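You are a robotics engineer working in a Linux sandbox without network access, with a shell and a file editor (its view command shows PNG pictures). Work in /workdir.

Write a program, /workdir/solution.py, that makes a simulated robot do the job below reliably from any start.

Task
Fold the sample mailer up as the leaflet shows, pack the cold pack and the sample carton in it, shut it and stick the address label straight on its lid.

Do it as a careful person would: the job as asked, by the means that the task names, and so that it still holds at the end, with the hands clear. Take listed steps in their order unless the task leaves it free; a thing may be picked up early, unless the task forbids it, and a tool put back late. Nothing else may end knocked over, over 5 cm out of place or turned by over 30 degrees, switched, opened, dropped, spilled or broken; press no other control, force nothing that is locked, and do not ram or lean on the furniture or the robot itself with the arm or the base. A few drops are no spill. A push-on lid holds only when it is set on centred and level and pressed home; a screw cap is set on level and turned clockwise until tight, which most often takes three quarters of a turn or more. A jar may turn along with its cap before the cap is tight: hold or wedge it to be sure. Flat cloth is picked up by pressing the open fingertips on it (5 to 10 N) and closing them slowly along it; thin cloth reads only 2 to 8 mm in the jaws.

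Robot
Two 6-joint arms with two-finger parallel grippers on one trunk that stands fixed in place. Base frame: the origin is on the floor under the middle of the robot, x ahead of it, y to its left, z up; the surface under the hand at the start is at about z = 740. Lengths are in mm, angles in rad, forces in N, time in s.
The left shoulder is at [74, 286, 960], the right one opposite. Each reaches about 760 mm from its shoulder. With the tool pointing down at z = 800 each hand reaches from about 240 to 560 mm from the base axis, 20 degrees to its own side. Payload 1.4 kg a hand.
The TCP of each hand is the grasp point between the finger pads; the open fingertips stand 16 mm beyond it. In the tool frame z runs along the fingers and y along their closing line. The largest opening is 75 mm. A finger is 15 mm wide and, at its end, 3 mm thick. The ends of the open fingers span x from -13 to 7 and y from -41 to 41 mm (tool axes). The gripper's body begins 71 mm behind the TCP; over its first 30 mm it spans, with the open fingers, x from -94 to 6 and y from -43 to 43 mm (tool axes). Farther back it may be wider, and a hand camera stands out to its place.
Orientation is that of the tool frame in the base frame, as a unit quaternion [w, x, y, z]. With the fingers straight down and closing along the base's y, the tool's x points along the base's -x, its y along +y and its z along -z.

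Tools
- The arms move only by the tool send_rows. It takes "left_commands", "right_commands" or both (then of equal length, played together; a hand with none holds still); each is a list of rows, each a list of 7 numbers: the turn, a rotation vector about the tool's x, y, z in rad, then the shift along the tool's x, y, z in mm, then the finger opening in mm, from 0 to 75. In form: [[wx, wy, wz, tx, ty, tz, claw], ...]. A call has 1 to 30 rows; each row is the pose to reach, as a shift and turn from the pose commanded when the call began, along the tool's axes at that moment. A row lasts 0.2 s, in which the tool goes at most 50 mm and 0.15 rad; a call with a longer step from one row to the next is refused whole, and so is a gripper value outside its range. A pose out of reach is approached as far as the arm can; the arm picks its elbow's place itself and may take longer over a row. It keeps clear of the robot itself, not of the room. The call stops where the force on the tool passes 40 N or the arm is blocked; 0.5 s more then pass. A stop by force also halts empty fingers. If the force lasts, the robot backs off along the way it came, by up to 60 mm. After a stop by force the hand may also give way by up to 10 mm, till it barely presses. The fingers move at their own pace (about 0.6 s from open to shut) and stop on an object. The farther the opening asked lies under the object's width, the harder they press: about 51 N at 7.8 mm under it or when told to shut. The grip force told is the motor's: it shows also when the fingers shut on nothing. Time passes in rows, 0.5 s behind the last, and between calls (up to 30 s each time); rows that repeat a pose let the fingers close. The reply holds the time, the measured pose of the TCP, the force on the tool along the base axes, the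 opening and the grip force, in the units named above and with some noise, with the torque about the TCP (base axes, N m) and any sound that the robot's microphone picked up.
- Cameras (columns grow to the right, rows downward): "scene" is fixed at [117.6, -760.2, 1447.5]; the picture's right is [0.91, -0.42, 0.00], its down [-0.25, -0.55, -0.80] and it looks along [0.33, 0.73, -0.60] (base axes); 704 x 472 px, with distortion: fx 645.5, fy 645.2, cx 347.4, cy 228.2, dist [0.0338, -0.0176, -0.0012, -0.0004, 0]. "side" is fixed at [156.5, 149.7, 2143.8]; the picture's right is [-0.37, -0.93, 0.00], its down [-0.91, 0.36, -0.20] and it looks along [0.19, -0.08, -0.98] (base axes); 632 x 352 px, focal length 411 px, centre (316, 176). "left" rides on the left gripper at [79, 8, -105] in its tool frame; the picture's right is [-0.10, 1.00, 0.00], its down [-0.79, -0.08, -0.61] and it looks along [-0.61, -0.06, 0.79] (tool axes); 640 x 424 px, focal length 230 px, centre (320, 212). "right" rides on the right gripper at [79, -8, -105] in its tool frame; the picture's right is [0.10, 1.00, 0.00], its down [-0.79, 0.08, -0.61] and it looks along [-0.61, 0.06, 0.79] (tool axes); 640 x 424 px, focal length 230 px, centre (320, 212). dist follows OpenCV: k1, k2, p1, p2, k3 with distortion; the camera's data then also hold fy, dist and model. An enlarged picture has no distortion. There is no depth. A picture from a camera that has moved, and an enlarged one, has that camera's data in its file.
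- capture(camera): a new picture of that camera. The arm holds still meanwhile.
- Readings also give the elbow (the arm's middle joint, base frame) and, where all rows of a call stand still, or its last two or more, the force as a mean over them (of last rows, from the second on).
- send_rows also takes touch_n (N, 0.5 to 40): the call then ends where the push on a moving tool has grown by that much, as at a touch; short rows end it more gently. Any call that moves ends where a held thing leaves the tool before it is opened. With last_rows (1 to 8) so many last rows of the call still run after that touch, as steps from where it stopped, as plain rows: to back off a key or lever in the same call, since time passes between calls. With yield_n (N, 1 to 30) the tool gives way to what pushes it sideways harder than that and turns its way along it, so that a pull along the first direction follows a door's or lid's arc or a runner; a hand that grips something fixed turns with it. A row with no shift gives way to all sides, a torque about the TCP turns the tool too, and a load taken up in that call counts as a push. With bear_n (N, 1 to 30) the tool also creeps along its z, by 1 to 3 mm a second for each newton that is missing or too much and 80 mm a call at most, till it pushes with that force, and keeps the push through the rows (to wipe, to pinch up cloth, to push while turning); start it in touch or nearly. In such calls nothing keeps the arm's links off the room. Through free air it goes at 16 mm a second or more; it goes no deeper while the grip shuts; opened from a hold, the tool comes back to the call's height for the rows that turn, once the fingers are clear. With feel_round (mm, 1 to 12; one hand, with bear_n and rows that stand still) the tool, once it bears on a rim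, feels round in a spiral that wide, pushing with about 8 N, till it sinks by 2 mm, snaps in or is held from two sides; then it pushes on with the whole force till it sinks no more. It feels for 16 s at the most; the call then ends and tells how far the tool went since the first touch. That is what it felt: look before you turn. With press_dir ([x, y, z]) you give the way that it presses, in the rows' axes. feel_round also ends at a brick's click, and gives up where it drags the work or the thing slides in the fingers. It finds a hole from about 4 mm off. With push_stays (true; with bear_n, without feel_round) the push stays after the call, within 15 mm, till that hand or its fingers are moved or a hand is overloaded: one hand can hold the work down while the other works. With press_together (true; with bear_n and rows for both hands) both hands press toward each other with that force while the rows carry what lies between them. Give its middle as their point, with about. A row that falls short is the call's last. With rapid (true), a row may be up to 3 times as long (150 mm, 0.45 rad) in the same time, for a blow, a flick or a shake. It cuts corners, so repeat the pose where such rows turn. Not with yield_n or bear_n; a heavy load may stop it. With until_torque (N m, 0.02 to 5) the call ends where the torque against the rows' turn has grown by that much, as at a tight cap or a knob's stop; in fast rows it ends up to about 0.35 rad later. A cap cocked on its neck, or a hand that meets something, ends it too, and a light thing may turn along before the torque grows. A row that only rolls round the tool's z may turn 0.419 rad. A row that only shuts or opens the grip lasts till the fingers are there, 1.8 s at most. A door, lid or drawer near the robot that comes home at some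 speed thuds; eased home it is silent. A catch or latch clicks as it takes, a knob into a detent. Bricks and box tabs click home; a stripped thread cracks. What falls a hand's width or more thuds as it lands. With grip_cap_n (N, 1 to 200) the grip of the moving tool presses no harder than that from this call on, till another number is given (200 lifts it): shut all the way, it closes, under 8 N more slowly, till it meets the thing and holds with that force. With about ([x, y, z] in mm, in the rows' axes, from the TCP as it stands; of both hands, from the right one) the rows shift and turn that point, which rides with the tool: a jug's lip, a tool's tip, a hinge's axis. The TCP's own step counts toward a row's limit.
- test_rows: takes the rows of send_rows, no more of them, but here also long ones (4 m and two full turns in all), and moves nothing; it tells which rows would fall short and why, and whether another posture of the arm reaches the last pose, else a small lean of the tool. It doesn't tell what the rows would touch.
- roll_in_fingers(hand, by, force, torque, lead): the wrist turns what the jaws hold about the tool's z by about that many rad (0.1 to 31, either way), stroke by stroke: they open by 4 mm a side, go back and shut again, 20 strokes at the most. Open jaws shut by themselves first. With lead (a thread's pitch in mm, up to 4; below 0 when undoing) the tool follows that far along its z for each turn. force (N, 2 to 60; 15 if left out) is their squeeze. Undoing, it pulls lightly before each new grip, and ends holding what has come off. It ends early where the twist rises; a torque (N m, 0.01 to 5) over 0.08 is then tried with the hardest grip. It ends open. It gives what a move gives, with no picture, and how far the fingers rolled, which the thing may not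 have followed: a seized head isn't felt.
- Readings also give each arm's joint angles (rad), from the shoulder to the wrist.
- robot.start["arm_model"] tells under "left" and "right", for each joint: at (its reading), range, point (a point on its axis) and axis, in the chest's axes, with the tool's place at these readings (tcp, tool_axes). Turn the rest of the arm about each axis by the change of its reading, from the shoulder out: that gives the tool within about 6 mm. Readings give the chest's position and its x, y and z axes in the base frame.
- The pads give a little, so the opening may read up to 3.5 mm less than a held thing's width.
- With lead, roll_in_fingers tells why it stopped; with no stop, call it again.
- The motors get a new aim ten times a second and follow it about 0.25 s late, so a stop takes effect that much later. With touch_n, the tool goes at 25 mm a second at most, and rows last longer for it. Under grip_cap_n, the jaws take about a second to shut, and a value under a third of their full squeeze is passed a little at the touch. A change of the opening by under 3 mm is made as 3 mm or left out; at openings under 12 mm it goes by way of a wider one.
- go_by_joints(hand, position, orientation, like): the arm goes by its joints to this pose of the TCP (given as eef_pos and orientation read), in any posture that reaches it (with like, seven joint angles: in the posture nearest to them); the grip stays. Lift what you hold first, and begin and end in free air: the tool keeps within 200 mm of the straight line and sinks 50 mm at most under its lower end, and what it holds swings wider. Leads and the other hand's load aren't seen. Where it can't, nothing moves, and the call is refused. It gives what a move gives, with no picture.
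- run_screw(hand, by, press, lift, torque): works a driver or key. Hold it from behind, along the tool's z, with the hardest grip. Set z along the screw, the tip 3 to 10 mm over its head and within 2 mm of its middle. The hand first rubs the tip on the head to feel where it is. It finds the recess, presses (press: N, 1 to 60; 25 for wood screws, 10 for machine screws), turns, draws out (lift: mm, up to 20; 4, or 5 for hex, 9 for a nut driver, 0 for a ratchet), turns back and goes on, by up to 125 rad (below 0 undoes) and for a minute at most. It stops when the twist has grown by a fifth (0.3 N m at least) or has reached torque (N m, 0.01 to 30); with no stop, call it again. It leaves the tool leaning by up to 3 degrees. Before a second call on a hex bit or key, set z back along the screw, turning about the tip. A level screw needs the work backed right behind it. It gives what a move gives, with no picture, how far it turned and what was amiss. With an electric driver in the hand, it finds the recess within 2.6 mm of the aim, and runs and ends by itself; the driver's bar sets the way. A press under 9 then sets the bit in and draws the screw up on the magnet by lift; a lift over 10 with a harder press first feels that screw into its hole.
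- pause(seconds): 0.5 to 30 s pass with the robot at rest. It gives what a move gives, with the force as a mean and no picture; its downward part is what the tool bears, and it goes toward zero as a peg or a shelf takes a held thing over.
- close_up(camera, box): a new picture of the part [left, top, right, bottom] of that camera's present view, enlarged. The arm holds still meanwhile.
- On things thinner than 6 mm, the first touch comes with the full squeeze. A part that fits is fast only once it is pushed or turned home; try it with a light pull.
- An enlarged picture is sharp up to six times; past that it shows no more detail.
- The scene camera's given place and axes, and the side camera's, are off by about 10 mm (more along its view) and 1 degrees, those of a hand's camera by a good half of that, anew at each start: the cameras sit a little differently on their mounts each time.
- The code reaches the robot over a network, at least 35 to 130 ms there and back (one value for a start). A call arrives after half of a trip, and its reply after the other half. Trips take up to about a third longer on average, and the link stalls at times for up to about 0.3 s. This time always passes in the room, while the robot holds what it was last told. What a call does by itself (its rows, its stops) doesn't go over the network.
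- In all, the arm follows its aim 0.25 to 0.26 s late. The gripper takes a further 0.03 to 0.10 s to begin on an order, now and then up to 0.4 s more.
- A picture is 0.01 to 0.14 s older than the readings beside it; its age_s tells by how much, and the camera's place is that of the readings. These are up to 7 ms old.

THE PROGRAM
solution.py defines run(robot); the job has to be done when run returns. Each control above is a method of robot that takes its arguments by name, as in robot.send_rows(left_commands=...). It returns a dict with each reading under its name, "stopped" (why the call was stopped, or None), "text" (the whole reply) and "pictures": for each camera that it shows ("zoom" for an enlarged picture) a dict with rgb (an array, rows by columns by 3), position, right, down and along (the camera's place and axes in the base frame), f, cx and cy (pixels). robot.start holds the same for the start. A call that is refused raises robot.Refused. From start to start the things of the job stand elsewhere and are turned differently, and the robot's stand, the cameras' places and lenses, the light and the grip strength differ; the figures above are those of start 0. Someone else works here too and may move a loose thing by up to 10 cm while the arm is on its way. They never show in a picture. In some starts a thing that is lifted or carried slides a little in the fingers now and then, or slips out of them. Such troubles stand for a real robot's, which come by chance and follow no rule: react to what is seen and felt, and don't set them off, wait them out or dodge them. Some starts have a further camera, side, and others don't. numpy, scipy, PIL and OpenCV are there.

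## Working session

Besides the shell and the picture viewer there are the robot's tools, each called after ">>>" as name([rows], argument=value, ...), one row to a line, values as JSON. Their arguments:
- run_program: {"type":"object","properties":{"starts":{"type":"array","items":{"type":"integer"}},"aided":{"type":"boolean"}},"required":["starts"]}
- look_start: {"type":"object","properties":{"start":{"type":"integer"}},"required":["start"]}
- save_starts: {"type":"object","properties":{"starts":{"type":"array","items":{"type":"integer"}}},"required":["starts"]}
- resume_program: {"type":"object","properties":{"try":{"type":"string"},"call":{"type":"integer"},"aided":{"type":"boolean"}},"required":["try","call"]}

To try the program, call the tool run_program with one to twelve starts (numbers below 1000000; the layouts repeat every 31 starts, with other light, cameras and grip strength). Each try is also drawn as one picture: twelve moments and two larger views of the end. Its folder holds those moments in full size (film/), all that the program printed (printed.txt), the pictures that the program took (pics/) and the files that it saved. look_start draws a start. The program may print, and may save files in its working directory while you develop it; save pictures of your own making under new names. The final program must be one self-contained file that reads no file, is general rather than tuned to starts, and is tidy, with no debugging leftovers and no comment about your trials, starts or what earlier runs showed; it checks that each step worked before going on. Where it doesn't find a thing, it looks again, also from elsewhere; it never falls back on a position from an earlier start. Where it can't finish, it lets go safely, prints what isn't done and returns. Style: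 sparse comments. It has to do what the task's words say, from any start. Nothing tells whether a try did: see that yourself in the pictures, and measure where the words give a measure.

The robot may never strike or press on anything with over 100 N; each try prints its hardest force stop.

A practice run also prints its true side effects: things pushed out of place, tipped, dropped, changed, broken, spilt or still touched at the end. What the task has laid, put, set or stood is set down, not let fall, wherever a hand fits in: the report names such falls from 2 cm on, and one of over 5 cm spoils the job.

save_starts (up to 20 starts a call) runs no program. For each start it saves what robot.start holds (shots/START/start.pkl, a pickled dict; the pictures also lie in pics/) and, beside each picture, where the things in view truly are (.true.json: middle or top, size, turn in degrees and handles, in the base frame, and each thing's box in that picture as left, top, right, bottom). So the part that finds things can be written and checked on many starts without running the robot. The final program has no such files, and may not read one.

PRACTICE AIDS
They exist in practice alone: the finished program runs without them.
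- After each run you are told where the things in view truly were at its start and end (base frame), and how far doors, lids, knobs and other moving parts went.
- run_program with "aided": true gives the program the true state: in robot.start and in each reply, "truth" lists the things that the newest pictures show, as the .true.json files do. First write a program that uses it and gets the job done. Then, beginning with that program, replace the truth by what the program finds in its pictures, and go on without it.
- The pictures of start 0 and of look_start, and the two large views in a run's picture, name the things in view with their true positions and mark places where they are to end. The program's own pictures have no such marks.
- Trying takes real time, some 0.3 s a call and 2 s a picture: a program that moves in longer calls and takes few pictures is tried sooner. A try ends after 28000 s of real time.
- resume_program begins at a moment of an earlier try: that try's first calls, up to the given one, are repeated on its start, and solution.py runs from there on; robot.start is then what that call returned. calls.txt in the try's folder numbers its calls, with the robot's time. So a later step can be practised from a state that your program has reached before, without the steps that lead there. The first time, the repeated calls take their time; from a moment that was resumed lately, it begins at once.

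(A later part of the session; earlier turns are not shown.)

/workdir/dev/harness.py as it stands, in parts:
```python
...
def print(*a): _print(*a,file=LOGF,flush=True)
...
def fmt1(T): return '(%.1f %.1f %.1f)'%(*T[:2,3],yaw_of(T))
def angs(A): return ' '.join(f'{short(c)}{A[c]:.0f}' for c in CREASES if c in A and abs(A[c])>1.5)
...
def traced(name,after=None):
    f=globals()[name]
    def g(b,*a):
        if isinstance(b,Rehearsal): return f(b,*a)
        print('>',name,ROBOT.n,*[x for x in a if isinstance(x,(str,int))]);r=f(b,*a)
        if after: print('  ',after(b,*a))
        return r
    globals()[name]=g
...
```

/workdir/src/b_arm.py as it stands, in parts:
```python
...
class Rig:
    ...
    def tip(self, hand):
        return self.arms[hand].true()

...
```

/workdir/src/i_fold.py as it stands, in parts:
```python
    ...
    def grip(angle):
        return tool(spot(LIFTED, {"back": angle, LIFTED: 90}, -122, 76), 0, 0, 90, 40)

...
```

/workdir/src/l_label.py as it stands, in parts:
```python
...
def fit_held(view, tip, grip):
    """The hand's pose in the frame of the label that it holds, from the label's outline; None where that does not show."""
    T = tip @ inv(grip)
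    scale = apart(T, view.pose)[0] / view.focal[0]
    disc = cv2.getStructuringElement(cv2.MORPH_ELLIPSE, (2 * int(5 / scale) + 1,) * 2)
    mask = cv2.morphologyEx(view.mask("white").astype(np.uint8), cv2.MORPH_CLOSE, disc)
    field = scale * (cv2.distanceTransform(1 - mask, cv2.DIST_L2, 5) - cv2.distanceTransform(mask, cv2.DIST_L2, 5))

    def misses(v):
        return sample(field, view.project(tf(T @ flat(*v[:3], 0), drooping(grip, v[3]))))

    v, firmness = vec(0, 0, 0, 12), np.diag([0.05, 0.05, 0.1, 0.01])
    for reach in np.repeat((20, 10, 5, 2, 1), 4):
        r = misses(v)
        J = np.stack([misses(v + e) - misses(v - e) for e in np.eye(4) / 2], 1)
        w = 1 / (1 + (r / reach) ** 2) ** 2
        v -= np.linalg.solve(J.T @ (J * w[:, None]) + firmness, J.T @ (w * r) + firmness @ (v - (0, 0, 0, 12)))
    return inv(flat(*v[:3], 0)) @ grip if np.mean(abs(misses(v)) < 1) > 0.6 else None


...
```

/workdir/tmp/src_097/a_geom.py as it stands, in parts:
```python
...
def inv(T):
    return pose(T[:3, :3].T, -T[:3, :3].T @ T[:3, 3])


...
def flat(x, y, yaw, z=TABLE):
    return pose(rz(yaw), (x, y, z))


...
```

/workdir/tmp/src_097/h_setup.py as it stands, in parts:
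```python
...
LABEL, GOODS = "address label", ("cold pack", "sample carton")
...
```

```bash
cd /workdir && sed -i 's/v, firmness = vec(0, 0, 0, 12)/v, firmness = vec(0, 0, 0, 9)/; s/firmness @ (v - (0, 0, 0, 12))/firmness @ (v - (0, 0, 0, 9))/' src/l_label.py && cat >> dev/harness.py <<'EOF'
traced('stand_back',lambda b,*a:angs(b.angles))
traced('right_again')
_fit_held=fit_held
def fit_held(view,tip,grip):
    r=_fit_held(view,tip,grip);t=ROBOT.last.get(LABEL);o=''
    if t: o='true '+fmt1(inv(tip@inv(grip))@BENCH.off@flat(*t['centre'][:2],t['yaw'],t['centre'][2]))+' tilt %s'%t.get('tilt')
    print('  fit_held',ROBOT.n,None if r is None else fmt1(grip@inv(r)),o);return r
EOF
python dev/build.py dev keep quiet lab && cat src/k_shut.py src/m_run.py src/j_pack.py
```

```text
# ---------------------------------------------------------------- shutting the lid

@insisting("the lid could not be gripped")
def hold_lid(b):
    grip = frame("lid", b.angles) @ inv(frame("lid", {"back": 90})) @ tool((-62, 59, 122), 0, 70)
    b.approach("right", 40, backed(grip, 95), to(grip, 12, hold=1))
    b.do("right", [to(claw=0, hold=4)])
    held = b.pinches("right")
    if not held:
        b.let_go("right", 40, 95)
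    b.look(["left"], "lid")
    return held


def flap_leg(b, crease, angle):
    """The leg that brings a flap of the lid to this angle with one finger, the other one behind the lid."""
    model = crease.replace("right", "left")
    angles, gap = {**b.angles, model: angle}, np.interp(angle, (80, 115, 140, 172), (75, 52, 38, 8))
    x, y, tilt, lever = (-48, 278.8, 64, 42) if crease == "tuck" else (-114.7, 174, 70, 38)
    T = tool(spot(model, angles, x, y, 0), np.interp(angle, (40, 140), (20, 0)), tilt)
    T = T @ shift(0, gap / 2 + np.interp(angle, (0, 60, 120), (7, 3, 0)), 0)
    return to(T, 9, frame(model, angles)[:3, 2] * b.moment(crease, angle) / lever * np.interp(angle, (115, 140), (1, 0)), claw=gap)


FLAP_STAGES = (0, 20, 40, 60, 70, 80, 90, 102, 115, 128, 140, 156)


def fold_flap(b, hand, crease):
    """Bends a flap toward the lid and keeps both between the fingers. The left wing is pinched flat, for a firm hold."""
    end = {"tuck": 122, "left wing": 172, "right wing": 155}[crease]
    start = flap_leg(b, crease, min(-28, b.angles[crease] - 20))[0]
    b.approach(hand, 75, backed(start, 50), to(start, 15))
    b.do(hand, [flap_leg(b, crease, k) for k in FLAP_STAGES if k < end - 5], braced=True)
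    T, _, push, claw, _ = flap_leg(b, crease, end)
    b.do(hand, [to(T, 5, push - UP, claw if end < 170 else 0, hold=4)])
    b.angles[crease] = end


def release_flap(b, hand, crease):
    """Lets the flap spring back slowly, so that it keeps its set."""
    end, rest = b.angles[crease], 0.557 * b.angles[crease]
    legs = [flap_leg(b, crease, k) for k in FLAP_STAGES[::-1] if rest - 30 < k < end - 5]
    b.do(hand, [to(T, 6, claw=claw, hold=1) for T, _, _, claw, _ in legs] + [to(backed(legs[-1][0], 55), 20)])
    b.angles[crease] = rest


@insisting("the lid's flaps do not stay in")
def fold_flaps(b):
    """Folds the wings square. The tuck flap is left wider, for its spring is what keeps the lid shut."""
    fresh = b.angles["right wing"] < 35
    if fresh:
        hold_lid(b)
    else:
        fold_flap(b, "right", "right wing")
    if b.angles["tuck"] < 52:
        fold_flap(b, "left", "tuck")
        release_flap(b, "left", "tuck")
        b.look(["left"], "tuck", "lid")
    fold_flap(b, "left", "left wing")
    if fresh:
        b.let_go("right", 40, 95)
        b.look([])
        fold_flap(b, "right", "right wing")
    b.look([])
    for hand in HANDS:
        release_flap(b, hand, hand + " wing")
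    b.look(HANDS, "lid", "tuck", "left wing", "right wing")
    return min(b.angles["left wing"], b.angles["right wing"]) > 76 and b.angles["tuck"] > 50


def lower_lid(b):
    """Lowers the lid with its tuck flap pinched inward, so that this passes behind the front wall."""
    def normal(angle):
        return frame("lid", {"back": 90, "lid": angle})[:3, 2]

    def on_lid(angle, radius, gap, force, lean=0):
        T = tool(spot("lid", {"back": 90, "lid": angle}, -22, 122.2 + radius, 0), 0, 14, 0, lean)
        return to(T @ shift(0, -gap / 2, 0), 7, force * normal(angle), claw=gap)

    def astride(angle, tuck, force, more=0):
        angles = {"back": 90, "lid": angle, "tuck": tuck}
        span = spot("lid", angles, -22, 200, 0) - spot("tuck", angles, -22, 271, 0)
        return on_lid(angle, 77.8, min(75, np.linalg.norm(span) + more), force, np.degrees(np.arctan2(span[2], span[1])))

    def touch():
        _, y, z = tf(b.tip("left"), (0, b.gap("left") / 2, 0))
        return np.degrees(np.arctan2(59 - y, z - 65.5)), np.hypot(59 - y, z - 65.5)

    b.hold("right", tool((-84, -25, 66), 0, 62, 90), 12)
    start = on_lid(min(0, b.angles["lid"]) - 8, 100, 75, 0)[0]
    b.approach("left", 75, backed(start, 50), to(start, 12))
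    b.do("left", [on_lid(k, 100, 75, force) for k, force in ((0, 1), *((k, 2.5) for k in range(10, 71, 10)), (55, 1), (35, 0))], braced=True)
    rest = min(80, b.angles["tuck"])
    over = astride(42, rest, 0, 16)
    b.do("left", [to(backed(over[0], 25), 12, claw=over[3]), over], free=True)
    b.rig.settle("left")
    b.do("left", [astride(48, rest, 0.6, 8)], braced=True)
    b.do("left", [astride(48, k, 0.3) for k in (80, 95, 110, 122)] + [astride(48, 122, 0.3, -5)[:4] + (3,)], braced=True, grip_cap_n=10)
    if b.gap("left") > 42:
        b.do("left", [to(over[0], 6, claw=75), to(backed(over[0], 70), 12)], grip_cap_n=200)
        b.lift_off("right")
        return
    (angle, radius), grip = touch(), b.tip("left")
    b.do("left", [to(about((0, 59, 64.5), rx(k - angle)) @ grip, 6, 4 * (k - 40) / radius * normal(k)) for k in np.linspace(angle, 70, 4)], braced=True)
    (angle, radius), lean = touch(), np.degrees(np.arcsin(b.tip("left")[2, 1]))
    b.do("left", [on_lid(angle, radius, b.gap("left") + 8, 2.2, lean - 8), on_lid(angle + 1, radius, 52, 2.6, 12),
                  on_lid(angle + 3, radius, 70, 3, 4), on_lid(80, radius, 75, 4, 2)], braced=True, grip_cap_n=200)
    b.lift_off("right")
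    b.do("left", [on_lid(90, radius, 75, 6), to(force=-10 * UP, hold=2)])
    b.lift_off("left")
    b.angles.update({"lid": 88, "tuck": 90})


@insisting("the lid does not shut", 5)
def shut_lid(b):
    if b.angles["lid"] < 68:
        lower_lid(b)
        b.look(HANDS, "lid", "tuck")
    if b.angles["lid"] < 68:
        return False
    home = b.hold("left", tool((-10, -42, 66), 0, 14), 16) > -1.5
    b.lift_off("left")
    b.angles.update({"lid": 91 if home else 82, "tuck": 89})
    b.look(HANDS)
    return home


# ---------------------------------------------------------------- the job

STEPS = [
    ("finding the things", survey_room),
    ("choosing where to work", choose_sites),
    ("laying the blank out", place_blank),
    ("raising the front and back walls", raise_walls),
    ("folding the ears in", fold_ears),
    ("rolling the side walls in", roll_sides),
    ("packing", pack_goods),
    ("folding the lid's flaps", fold_flaps),
    ("shutting the lid", shut_lid),
    ("sticking the label on", stick_label),
]


def withdraw(b):
    """Lets go of what the hands hold and takes them clear."""
    if b.rig.arms["left"].claw == 0 and b.gap("left") > 40:
        put_down(b)
    for hand in HANDS:
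        if b.rig.arms[hand].force.any() or b.pinches(hand):
            b.let_go(hand, 40, 60)
    for hand in HANDS:
        b.travel(hand, park(hand), 75)


def run(robot):
    b, todo = Bench(robot), list(STEPS)
    try:
        while todo:
            todo[0][1](b)
            todo.pop(0)
    except (Trouble, robot.Refused) as trouble:
        print(f"Stopped: {trouble}. Not done: {'; '.join(name for name, _ in todo)}.")
    try:
        withdraw(b)
    except (Trouble, robot.Refused) as trouble:
        print(f"The hands are not parked: {trouble}.")


# ---------------------------------------------------------------- packing

def sight_near(b, camera, name, near):
    view = b.rig.zoom(camera, tf(near, 1.9 * corners_of(name)))
    return view and sighting(view, name, near)


def holds(b, name):
    return abs(b.gap("left") - THINGS[name][2] + 1) < 5


def pick(b, name):
    """Takes a thing by its long sides; tells whether that has worked."""
    find(b, name)
    easy, T = grasp(b, b.things[name], b.solids("left", name))
    if easy < 0:
        slide(b, name, free_spot(b, name))
        return False
    b.travel("left", raised(T @ GRIP, 40), 75)
    b.rig.settle("left")
    seen = sight_near(b, "left", name, T)
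    if seen is None or np.linalg.norm((seen - T)[:3, 3]) > 13 or abs(wrap(yaw_of(seen) - yaw_of(T), 180)) > 6:
        return False
    b.rig.follow("left", [to(T @ GRIP, 8, hold=1)], free=True)
    b.rig.settle("left")
    b.rig.follow("left", [to(claw=0, hold=7)], grip_cap_n=8)
    if holds(b, name):
        b.rig.follow("left", [to(raised(T @ GRIP, 12), 6)], free=True)
        del b.room.blocks[name]
        return True
    b.rig.follow("left", [to(claw=75, hold=3), to(raised(T @ GRIP, 50), 12)])
    return False


def berth(name, packed):
    """Where in the mailer a thing is to lie: along its depth, beside what is in it or else on top of that."""
    _, length, width, height = THINGS[name]
    for x in (36, -30, -42, 42):
        place = flat(x, 2, 90, CARD + height)
        if Block(place, (length / 2, width / 2), 0).beside(packed).min(initial=99) > 6:
            return place
    return flat(np.clip(packed[:, 0].mean(), -30, 30), 2, 90, packed[:, 2].max() + height)


def laying(place, y=0, z=0):
    """The hand's pose with a thing over its place in the mailer, leaning clear of the side wall."""
    x = place[0, 3]
    return shift(0, y, z) @ about((x - 26 * np.sign(x), 0, place[2, 3] - 9), ry(-np.sign(x) * max(0, abs(x) - 22) * 0.8)) @ place @ GRIP


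def reach_inside(b):
    for x in (36, -30):
        for z in (0, 90):
            b.travel("left", b.M @ laying(flat(x, 2, 90, 12), 0, z), 60)


def lying_inside(b, name, place):
    """Points round the thing's top, in the mailer's frame, if it lies in there; else None."""
    b.approach("left", 75, tool((9, -25, 135), 0), to())
    plane = b.M @ shift(0, 0, place[2, 3])
    view = b.rig.zoom("left", tf(plane, 1.9 * corners_of(name)))
    seen = sighting(view, name, plane)
    if seen is None:
        grid = table_grid(-76, 77, -54, 55, 2, 25).reshape(-1, 3)
        patch = grid[sample(view.mask(THINGS[name][0]), view.project(tf(b.M, grid))) > 0.5]
        return patch if len(patch) > 200 else None
    rim = tf(inv(b.M) @ seen, edge_points([corners_of(name)[1::2]])[0])
    if abs(rim[:, 0]).max() < 83 and abs(rim[:, 1]).max() < 63:
        return rim
    b.things[name] = seen
    return None


def put_down(b):
    """Lowers what the left hand holds until it meets something, and lets go of it."""
    T = b.rig.arms["left"].goal
    b.rig.follow("left", [to(raised(T, TABLE + 3 - T[2, 3]), 5, hold=2)], touch_n=12)
    b.rig.follow("left", [to(claw=75, hold=3), to(raised(b.rig.tip("left"), 50), 12)], grip_cap_n=200)


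def slid_back(b, name):
    """How far the thing in the hand sticks out toward the camera, beyond where it was taken."""
    colour, length, _, height = THINGS[name]
    view, grid = b.rig.look("left"), table_grid(-length / 2 - 28, -length / 2 - 3, -12, 12, 1, -height)
    shown = sample(view.mask(colour), view.project(tf(b.rig.tip("left") @ inv(GRIP), grid))).mean(0) > 0.6
    return 3 + len(shown) - shown.argmax() if shown.any() else 0


def bring_over(b, name, place):
    """Carries the thing in the hand to over its place; tells whether it and the mailer are both there."""
    load = tf(inv(GRIP), corners_of(name))
    for last in (False, False, True):
        there = b.carry("left", b.M @ laying(place, -4, 96 - place[2, 3]), load)
        if not holds(b, name):
            return False
        if there and (last or b.lies_still()):
            return True
        b.look(["right"])
        if b.off_site(45):
            return False
    return False


def pack(b, name, packed):
    """Lays a thing in the mailer; gives the points round its top."""
    place = berth(name, packed)
    for _ in range(6):
        fetch(b, 35)
        if not pick(b, name):
            continue
        taken = b.rig.arms["left"].goal
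        if bring_over(b, name, place):
            y = 2 + slid_back(b, name)
            if b.do("left", [to(laying(place, y, 90 - place[2, 3]), 8), to(laying(place, y, 24), 8)], free=True):
                b.rig.settle("left", 1.5)
                b.do("left", [to(laying(place, y), 4), to(force=-3 * UP), to(laying(place, y + 4), 3, -2 * UP, hold=1), to()])
            b.do("left", [to(claw=THINGS[name][2] + 5, hold=3), to(laying(place, 2, 34), 8), to(laying(place, -12, 94), 20)], grip_cap_n=200)
        elif holds(b, name):
            b.carry("left", taken, tf(inv(GRIP), corners_of(name)))
            put_down(b)
            continue
        rim = lying_inside(b, name, place)
        if rim is not None:
            return rim
    raise Trouble(f"the {name} could not be packed")


def pack_goods(b):
    packed = np.zeros((0, 3))
    for name in GOODS:
        packed = np.vstack([packed, pack(b, name, packed)])
```

>>> run_program(starts=[13,1,9,20], aided=true)

```text
start 13: the program ran to its end; ended at 1378 s after 746 calls; force stops 0; side effects: none; picture: runs/099_start13/film.png
truly, at the start (base frame, mm): sample mailer middle [442.0, 144.0, 741.0], turned -107.0 degrees; cold pack middle [609.0, 322.0, 749.0], turned -132.0 degrees; sample mailer inside top [446.0, 142.0, 743.0], turned -107.0 degrees; sample carton middle [422.0, 481.0, 749.0], turned 92.0 degrees; address label middle [547.0, -182.0, 816.0], turned -103.0 degrees; sample mailer left front ear middle [390.0, 276.0, 741.0], turned to -0.0 degrees (shut 90.0, open 0.0); sample mailer left outer wall middle [478.0, 258.0, 741.0], turned to -0.0 degrees (shut 90.0, open 0.0); sample mailer right inner wall middle [386.0, -37.0, 741.0], turned to 0.0 degrees (shut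 90.0, open 0.0); sample mailer front wall middle [356.0, 171.0, 741.0], turned to 0.0 degrees (shut 90.0, open 0.0); sample mailer right front ear middle [324.0, 64.0, 741.0], turned to -0.0 degrees (shut 90.0, open 0.0); sample mailer left wall top middle [489.0, 291.0, 741.0], turned to 0.0 degrees (shut 90.0, open 0.0); sample mailer right wall top middle [396.0, -4.0, 741.0], turned to 0.0 degrees (shut 90.0, open 0.0); sample mailer left inner wall middle [499.0, 324.0, 741.0], turned to 0.0 degrees (shut 90.0, open 0.0); sample mailer right outer wall middle [407.0, 29.0, 741.0], turned to -0.0 degrees (shut 90.0, open 0.0); sample mailer left back ear middle [561.0, 223.0, 741.0], turned to 0.0 degrees (shut 90.0, open 0.0); sample mailer right back ear middle [494.0, 11.0, 741.0], turned to 0.0 degrees (shut 90.0, open 0.0)
truly, at the end (base frame, mm): sample mailer middle [433.0, 138.0, 741.0], turned -87.0 degrees; cold pack middle [437.0, 103.0, 752.0], turned -176.0 degrees; sample mailer inside top [437.0, 138.0, 743.0], turned -87.0 degrees; sample carton middle [430.0, 169.0, 752.0], turned 2.0 degrees; address label middle [431.0, 126.0, 804.0], turned -86.0 degrees; sample mailer left front ear middle [395.0, 221.0, 772.0], turned to 89.5 degrees (shut 90.0, open 0.0); sample mailer left wall top middle [428.0, 223.0, 805.0], turned to 89.4 degrees (shut 90.0, open 0.0); sample mailer left outer wall middle [428.0, 227.0, 773.0], turned to 89.6 degrees (shut 90.0, open 0.0); sample mailer left inner wall middle [428.0, 220.0, 774.0], turned to 90.0 degrees (shut 90.0, open 0.0); sample mailer left lid wing middle [430.0, 210.0, 779.0], turned to 103.1 degrees (shut 90.0, open 0.0); sample mailer left back ear middle [460.0, 225.0, 771.0], turned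 to 89.5 degrees (shut 90.0, open 0.0); sample mailer front wall middle [373.0, 135.0, 773.0], turned to 89.4 degrees (shut 90.0, open 0.0); sample mailer tuck flap middle [376.0, 135.0, 772.0], turned to 88.1 degrees (shut 90.0, open 0.0); sample mailer lid middle [433.0, 138.0, 802.0], turned to 91.5 degrees (shut 90.0, open 0.0)
truly, parts that move: sample mailer left front ear turns from 90 (shut) to 0 (open) degrees: -0 at the start, -0 to 172 on the way, 89.5 at the end; sample mailer left outer wall turns from 90 (shut) to 0 (open) degrees: -0 at the start, -7.5 to 90.6 on the way, 89.6 at the end; sample mailer right inner wall turns from 90 (shut) to 0 (open) degrees: 0 at the start, 0 to 109.1 on the way, 88.5 at the end; sample mailer front wall turns from 90 (shut) to 0 (open) degrees: 0 at the start, 0 to 90.8 on the way, 89.4 at the end; sample mailer right front ear turns from 90 (shut) to 0 (open) degrees: -0 at the start, -0 to 172 on the way, 89.5 at the end; sample mailer left wall top turns from 90 (shut) to 0 (open) degrees: 0 at the start, 0 to 98.5 on the way, 89.4 at the end; sample mailer right wall top turns from 90 (shut) to 0 (open) degrees: 0 at the start, -0.3 to 99.5 on the way, 90.8 at the end; sample mailer left inner wall turns from 90 (shut) to 0 (open) degrees: 0 at the start, 0 to 111 on the way, 90 at the end
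[288] stop in take_front<raise_walls stopped in row 5 (left hand): the held thing left the tool; the commanded pose is now the measured one
[367] miss fold_ear_left_back something is in the left hand's way
[375] miss fold_ear_left_back something is in the left hand's way
[438] stop in roll_side<roll_sides stopped in row 6 (left hand): the held thing left the tool; the commanded pose is now the measured one
[474] stop in roll_side<roll_sides stopped in row 6 (right hand): the held thing left the tool; the commanded pose is now the measured one
done calls 746 pics 261 1931s

start 1: the program ran to its end; ended at 1342 s after 751 calls; force stops 0; side effects: none; picture: runs/099_start1/film.png
truly, at the start (base frame, mm): sample mailer middle [504.0, 105.0, 741.0], turned -164.0 degrees; cold pack middle [574.0, 336.0, 749.0], turned -133.0 degrees; sample mailer inside top [505.0, 102.0, 743.0], turned -164.0 degrees; sample carton middle [437.0, 335.0, 749.0], turned -13.0 degrees; address label middle [543.0, -312.0, 816.0], turned -119.0 degrees; sample mailer right inner wall middle [322.0, 54.0, 741.0], turned to 0.0 degrees (shut 90.0, open 0.0); sample mailer right wall top middle [355.0, 64.0, 741.0], turned to 0.0 degrees (shut 90.0, open 0.0); sample mailer right back ear middle [421.0, -10.0, 741.0], turned to 0.0 degrees (shut 90.0, open 0.0); sample mailer right outer wall middle [388.0, 73.0, 741.0], turned to -0.0 degrees (shut 90.0, open 0.0); sample mailer right lid wing middle [456.0, -95.0, 741.0], turned to 0.0 degrees (shut 90.0, open 0.0); sample mailer right front ear middle [373.0, 161.0, 741.0], turned to -0.0 degrees (shut 90.0, open 0.0); sample mailer back wall middle [528.0, 18.0, 741.0], turned to -0.0 degrees (shut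 90.0, open 0.0); sample mailer lid middle [552.0, -67.0, 741.0], turned to -0.0 degrees (shut 90.0, open 0.0); sample mailer tuck flap middle [575.0, -149.0, 741.0], turned to -0.0 degrees (shut 90.0, open 0.0); sample mailer front wall middle [479.0, 192.0, 741.0], turned to 0.0 degrees (shut 90.0, open 0.0); sample mailer left lid wing middle [649.0, -41.0, 741.0], turned to 0.0 degrees (shut 90.0, open 0.0)
truly, at the end (base frame, mm): sample mailer middle [390.0, 89.0, 741.0], turned -77.0 degrees; cold pack middle [399.0, 54.0, 752.0], turned -168.0 degrees; sample mailer inside top [394.0, 90.0, 743.0], turned -77.0 degrees; sample carton middle [386.0, 118.0, 752.0], turned 11.0 degrees; address label middle [395.0, 73.0, 804.0], turned -79.0 degrees; sample mailer left wall top middle [371.0, 172.0, 805.0], turned to 89.1 degrees (shut 90.0, open 0.0); sample mailer left front ear middle [339.0, 165.0, 772.0], turned to 89.5 degrees (shut 90.0, open 0.0); sample mailer left outer wall middle [370.0, 175.0, 773.0], turned to 89.6 degrees (shut 90.0, open 0.0); sample mailer left inner wall middle [372.0, 168.0, 774.0], turned to 90.2 degrees (shut 90.0, open 0.0); sample mailer left lid wing middle [374.0, 165.0, 779.0], turned to 89.1 degrees (shut 90.0, open 0.0); sample mailer left back ear middle [403.0, 179.0, 771.0], turned to 89.5 degrees (shut 90.0, open 0.0); label feeder middle [590.0, -338.0, 777.0], turned -118.0 degrees; sample mailer lid middle [390.0, 89.0, 802.0], turned to 91.2 degrees (shut 90.0, open 0.0)
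truly, parts that move: sample mailer right inner wall turns from 90 (shut) to 0 (open) degrees: 0 at the start, 0 to 108.6 on the way, 89.1 at the end; sample mailer right wall top turns from 90 (shut) to 0 (open) degrees: 0 at the start, -0.3 to 99.5 on the way, 90.2 at the end; sample mailer right back ear turns from 90 (shut) to 0 (open) degrees: 0 at the start, -31.7 to 172 on the way, 89.5 at the end; sample mailer right outer wall turns from 90 (shut) to 0 (open) degrees: -0 at the start, -0 to 90.5 on the way, 89.6 at the end; sample mailer right lid wing turns from 90 (shut) to 0 (open) degrees: 0 at the start, 0 to 151 on the way, 89 at the end; sample mailer right front ear turns from 90 (shut) to 0 (open) degrees: -0 at the start, -0 to 172 on the way, 89.5 at the end; sample mailer back wall turns from 90 (shut) to 0 (open) degrees: -0 at the start, -2.4 to 148.9 on the way, 91.1 at the end; sample mailer lid turns from 90 (shut) to 0 (open) degrees: -0 at the start, -3.9 to 91.2 on the way, 91.2 at the end
[357] miss fold_ear_left_back something is in the left hand's way
[365] miss fold_ear_left_back something is in the left hand's way
[443] stop in roll_side<roll_sides stopped in row 6 (right hand): the held thing left the tool; the commanded pose is now the measured one
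[546] stop in bring_over<pack stopped in row 8 (left hand): the held thing left the tool; the commanded pose is now the measured one
[654] stop in lower_lid<shut_lid stopped in row 11 (left hand): the held thing left the tool; the commanded pose is now the measured one
done calls 751 pics 244 1858s

start 9: the program ran to its end; ended at 1849 s after 956 calls; force stops 1, the hardest at 40 N; side effects: none; picture: runs/099_start9/film.png
truly, at the start (base frame, mm): sample mailer middle [426.0, 170.0, 741.0], turned 2.0 degrees; cold pack middle [593.0, 321.0, 749.0], turned 45.0 degrees; sample mailer inside top [426.0, 174.0, 743.0], turned 2.0 degrees; sample carton middle [472.0, 583.0, 749.0], turned 51.0 degrees; address label middle [582.0, -142.0, 816.0], turned -130.0 degrees; sample mailer left lid wing middle [318.0, 346.0, 741.0], turned to 0.0 degrees (shut 90.0, open 0.0); sample mailer left front ear middle [319.0, 76.0, 741.0], turned to -0.0 degrees (shut 90.0, open 0.0); sample mailer left back ear middle [311.0, 255.0, 741.0], turned to 0.0 degrees (shut 90.0, open 0.0); sample mailer lid middle [418.0, 349.0, 741.0], turned to -0.0 degrees (shut 90.0, open 0.0); sample mailer back wall middle [422.0, 261.0, 741.0], turned to -0.0 degrees (shut 90.0, open 0.0); sample mailer left outer wall middle [306.0, 165.0, 741.0], turned to -0.0 degrees (shut 90.0, open 0.0); sample mailer left wall top middle [271.0, 164.0, 741.0], turned to -0.0 degrees (shut 90.0, open 0.0); sample mailer front wall middle [430.0, 80.0, 741.0], turned to 0.0 degrees (shut 90.0, open 0.0); sample mailer left inner wall middle [237.0, 162.0, 741.0], turned to -0.0 degrees (shut 90.0, open 0.0); sample mailer tuck flap middle [415.0, 435.0, 741.0], turned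 to -0.0 degrees (shut 90.0, open 0.0); sample mailer right lid wing middle [519.0, 354.0, 741.0], turned to 0.0 degrees (shut 90.0, open 0.0)
truly, at the end (base frame, mm): sample mailer middle [409.0, -13.0, 741.0], turned -93.0 degrees; cold pack middle [405.0, -50.0, 752.0], turned -6.0 degrees; sample mailer inside top [413.0, -13.0, 743.0], turned -93.0 degrees; sample carton middle [410.0, 17.0, 752.0], turned -3.0 degrees; address label middle [582.0, -142.0, 815.0], turned -130.0 degrees; sample mailer right wall top middle [405.0, -98.0, 805.0], turned to 88.5 degrees (shut 90.0, open 0.0); sample mailer right front ear middle [372.0, -96.0, 772.0], turned to 89.5 degrees (shut 90.0, open 0.0); sample mailer right outer wall middle [405.0, -101.0, 773.0], turned to 89.6 degrees (shut 90.0, open 0.0)
truly, parts that move: sample mailer left lid wing turns from 90 (shut) to 0 (open) degrees: 0 at the start, -0.9 to 172 on the way, 103 at the end; sample mailer left front ear turns from 90 (shut) to 0 (open) degrees: -0 at the start, -0 to 172 on the way, 90 at the end; sample mailer left back ear turns from 90 (shut) to 0 (open) degrees: 0 at the start, -25.7 to 172 on the way, 90.1 at the end; sample mailer lid turns from 90 (shut) to 0 (open) degrees: -0 at the start, -0.9 to 91.5 on the way, 91.2 at the end; sample mailer back wall turns from 90 (shut) to 0 (open) degrees: -0 at the start, -1.4 to 147.1 on the way, 91.1 at the end; sample mailer left outer wall turns from 90 (shut) to 0 (open) degrees: -0 at the start, -6.2 to 90.6 on the way, 89.6 at the end; sample mailer left wall top turns from 90 (shut) to 0 (open) degrees: -0 at the start, -0 to 97.9 on the way, 89.8 at the end; sample mailer front wall turns from 90 (shut) to 0 (open) degrees: 0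 at the start, 0 to 90.9 on the way, 89.3 at the end
[857] failed stick_label gaps 59.7 60.0 FW90 BW90 LID91 TK89 LFE90 LBE90 LO90 LT90 LI90 LW103 RFE90 RBE90 RO90 RT90 RI90 RW88
[863] peel_label ['the left forearm leant on something, up to 7 N']
[864] settle ['the left forearm leant on something, up to 9 N']
[865] settle ['the left forearm leant on something, up to 10 N']
[866] settle ['the left forearm leant on something, up to 10 N']
[867] peel_label ['the left forearm leant on something, up to 14 N']
[868] settle ['the left forearm leant on something, up to 10 N']
[869] stop in settle<settle stopped in row 2 (left hand): the arm was blocked (forearm on something outside); the commanded pose is now th
[870] settle ['the left forearm leant on something, up to 13 N']
[871] peel_label ['the left forearm leant on something, up to 10 N']
[873] peel_label ['the left forearm leant on something, up to 10 N']
[952] failed stick_label gaps 60.0 60.0 FW90 BW90 LID91 TK89 LFE90 LBE90 LO90 LT90 LI90 LW103 RFE90 RBE90 RO90 RT90 RI90 RW88
ENDED in 9 sticking the label on: Trouble('the label did not come onto the lid') calls 956 pics 327 2304s

start 20: the program ran to its end; ended at 1342 s after 719 calls; force stops 0; side effects: none; picture: runs/099_start20/film.png
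truly, at the start (base frame, mm): sample mailer middle [343.0, 57.0, 741.0], turned -73.0 degrees; cold pack middle [351.0, 457.0, 749.0], turned -21.0 degrees; sample mailer inside top [347.0, 58.0, 743.0], turned -73.0 degrees; sample carton middle [505.0, 362.0, 749.0], turned -180.0 degrees; address label middle [302.0, -342.0, 816.0], turned -54.0 degrees; label feeder middle [352.0, -306.0, 777.0], turned -54.0 degrees; sample mailer left wall top middle [297.0, 205.0, 741.0], turned to 0.0 degrees (shut 90.0, open 0.0); sample mailer left inner wall middle [287.0, 237.0, 741.0], turned to 0.0 degrees (shut 90.0, open 0.0); sample mailer left outer wall middle [308.0, 171.0, 741.0], turned to -0.0 degrees (shut 90.0, open 0.0); sample mailer left back ear middle [395.0, 189.0, 741.0], turned to 0.0 degrees (shut 90.0, open 0.0); sample mailer left front ear middle [225.0, 136.0, 741.0], turned to -0.0 degrees (shut 90.0, open 0.0); sample mailer left lid wing middle [485.0, 206.0, 741.0], turned to 0.0 degrees (shut 90.0, open 0.0); sample mailer back wall middle [430.0, 84.0, 741.0], turned to -0.0 degrees (shut 90.0, open 0.0); sample mailer front wall middle [257.0, 30.0, 741.0], turned to 0.0 degrees (shut 90.0, open 0.0); sample mailer lid middle [515.0, 110.0, 741.0], turned to -0.0 degrees (shut 90.0, open 0.0); sample mailer right back ear middle [461.0, -23.0, 741.0], turned to 0.0 degrees (shut 90.0, open 0.0)
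truly, at the end (base frame, mm): sample mailer middle [377.0, 109.0, 741.0], turned -78.0 degrees; cold pack middle [388.0, 71.0, 752.0], turned 9.0 degrees; sample mailer inside top [381.0, 110.0, 743.0], turned -78.0 degrees; sample carton middle [379.0, 139.0, 752.0], turned -168.0 degrees; address label middle [375.0, 95.0, 804.0], turned -77.0 degrees; label feeder middle [352.0, -306.0, 777.0], turned -54.0 degrees; sample mailer left wall top middle [359.0, 193.0, 805.0], turned to 89.2 degrees (shut 90.0, open 0.0); sample mailer left front ear middle [327.0, 186.0, 772.0], turned to 89.5 degrees (shut 90.0, open 0.0); sample mailer left outer wall middle [358.0, 196.0, 773.0], turned to 89.6 degrees (shut 90.0, open 0.0); sample mailer left inner wall middle [360.0, 189.0, 774.0], turned to 90.2 degrees (shut 90.0, open 0.0); sample mailer left lid wing middle [362.0, 180.0, 779.0], turned to 103.1 degrees (shut 90.0, open 0.0); sample mailer left back ear middle [390.0, 199.0, 771.0], turned to 89.5 degrees (shut 90.0, open 0.0); sample mailer lid middle [377.0, 109.0, 802.0], turned to 91.3 degrees (shut 90.0, open 0.0); sample mailer front wall middle [319.0, 97.0, 773.0], turned to 89.4 degrees (shut 90.0, open 0.0); sample mailer tuck flap middle [322.0, 98.0, 772.0], turned to 88.3 degrees (shut 90.0, open 0.0); sample mailer back wall middle [434.0, 121.0, 773.0], turned to 91.0 degrees (shut 90.0, open 0.0)
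truly, parts that move: sample mailer left wall top turns from 90 (shut) to 0 (open) degrees: 0 at the start, 0 to 91.5 on the way, 89.2 at the end; sample mailer left inner wall turns from 90 (shut) to 0 (open) degrees: 0 at the start, 0 to 111.6 on the way, 90.2 at the end; sample mailer left outer wall turns from 90 (shut) to 0 (open) degrees: -0 at the start, -6.3 to 90.6 on the way, 89.6 at the end; sample mailer left back ear turns from 90 (shut) to 0 (open) degrees: 0 at the start, -31.7 to 172 on the way, 89.5 at the end; sample mailer left front ear turns from 90 (shut) to 0 (open) degrees: -0 at the start, -0 to 172 on the way, 89.5 at the end; sample mailer left lid wing turns from 90 (shut) to 0 (open) degrees: 0 at the start, 0 to 172 on the way, 103.1 at the end; sample mailer back wall turns from 90 (shut) to 0 (open) degrees: -0 at the start, -0.9 to 149.2 on the way, 91 at the end; sample mailer front wall turns from 90 (shut) to 0 (open) degrees: 0 at the start, 0 to 90.5 on the way, 89.4 at the end
[216] stop in take_front<pull_to_site stopped in row 4 (left hand): the held thing left the tool; the commanded pose is now the measured one
[281] stop in take_front<raise_walls stopped in row 6 (left hand): the held thing left the tool; the commanded pose is now the measured one
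[406] stop in roll_side<roll_sides stopped in row 6 (left hand): the held thing left the tool; the commanded pose is now the measured one
[628] stop in lower_lid<shut_lid stopped in row 6 (left hand): the held thing left the tool; the commanded pose is now the measured one
done calls 719 pics 247 1919s
```

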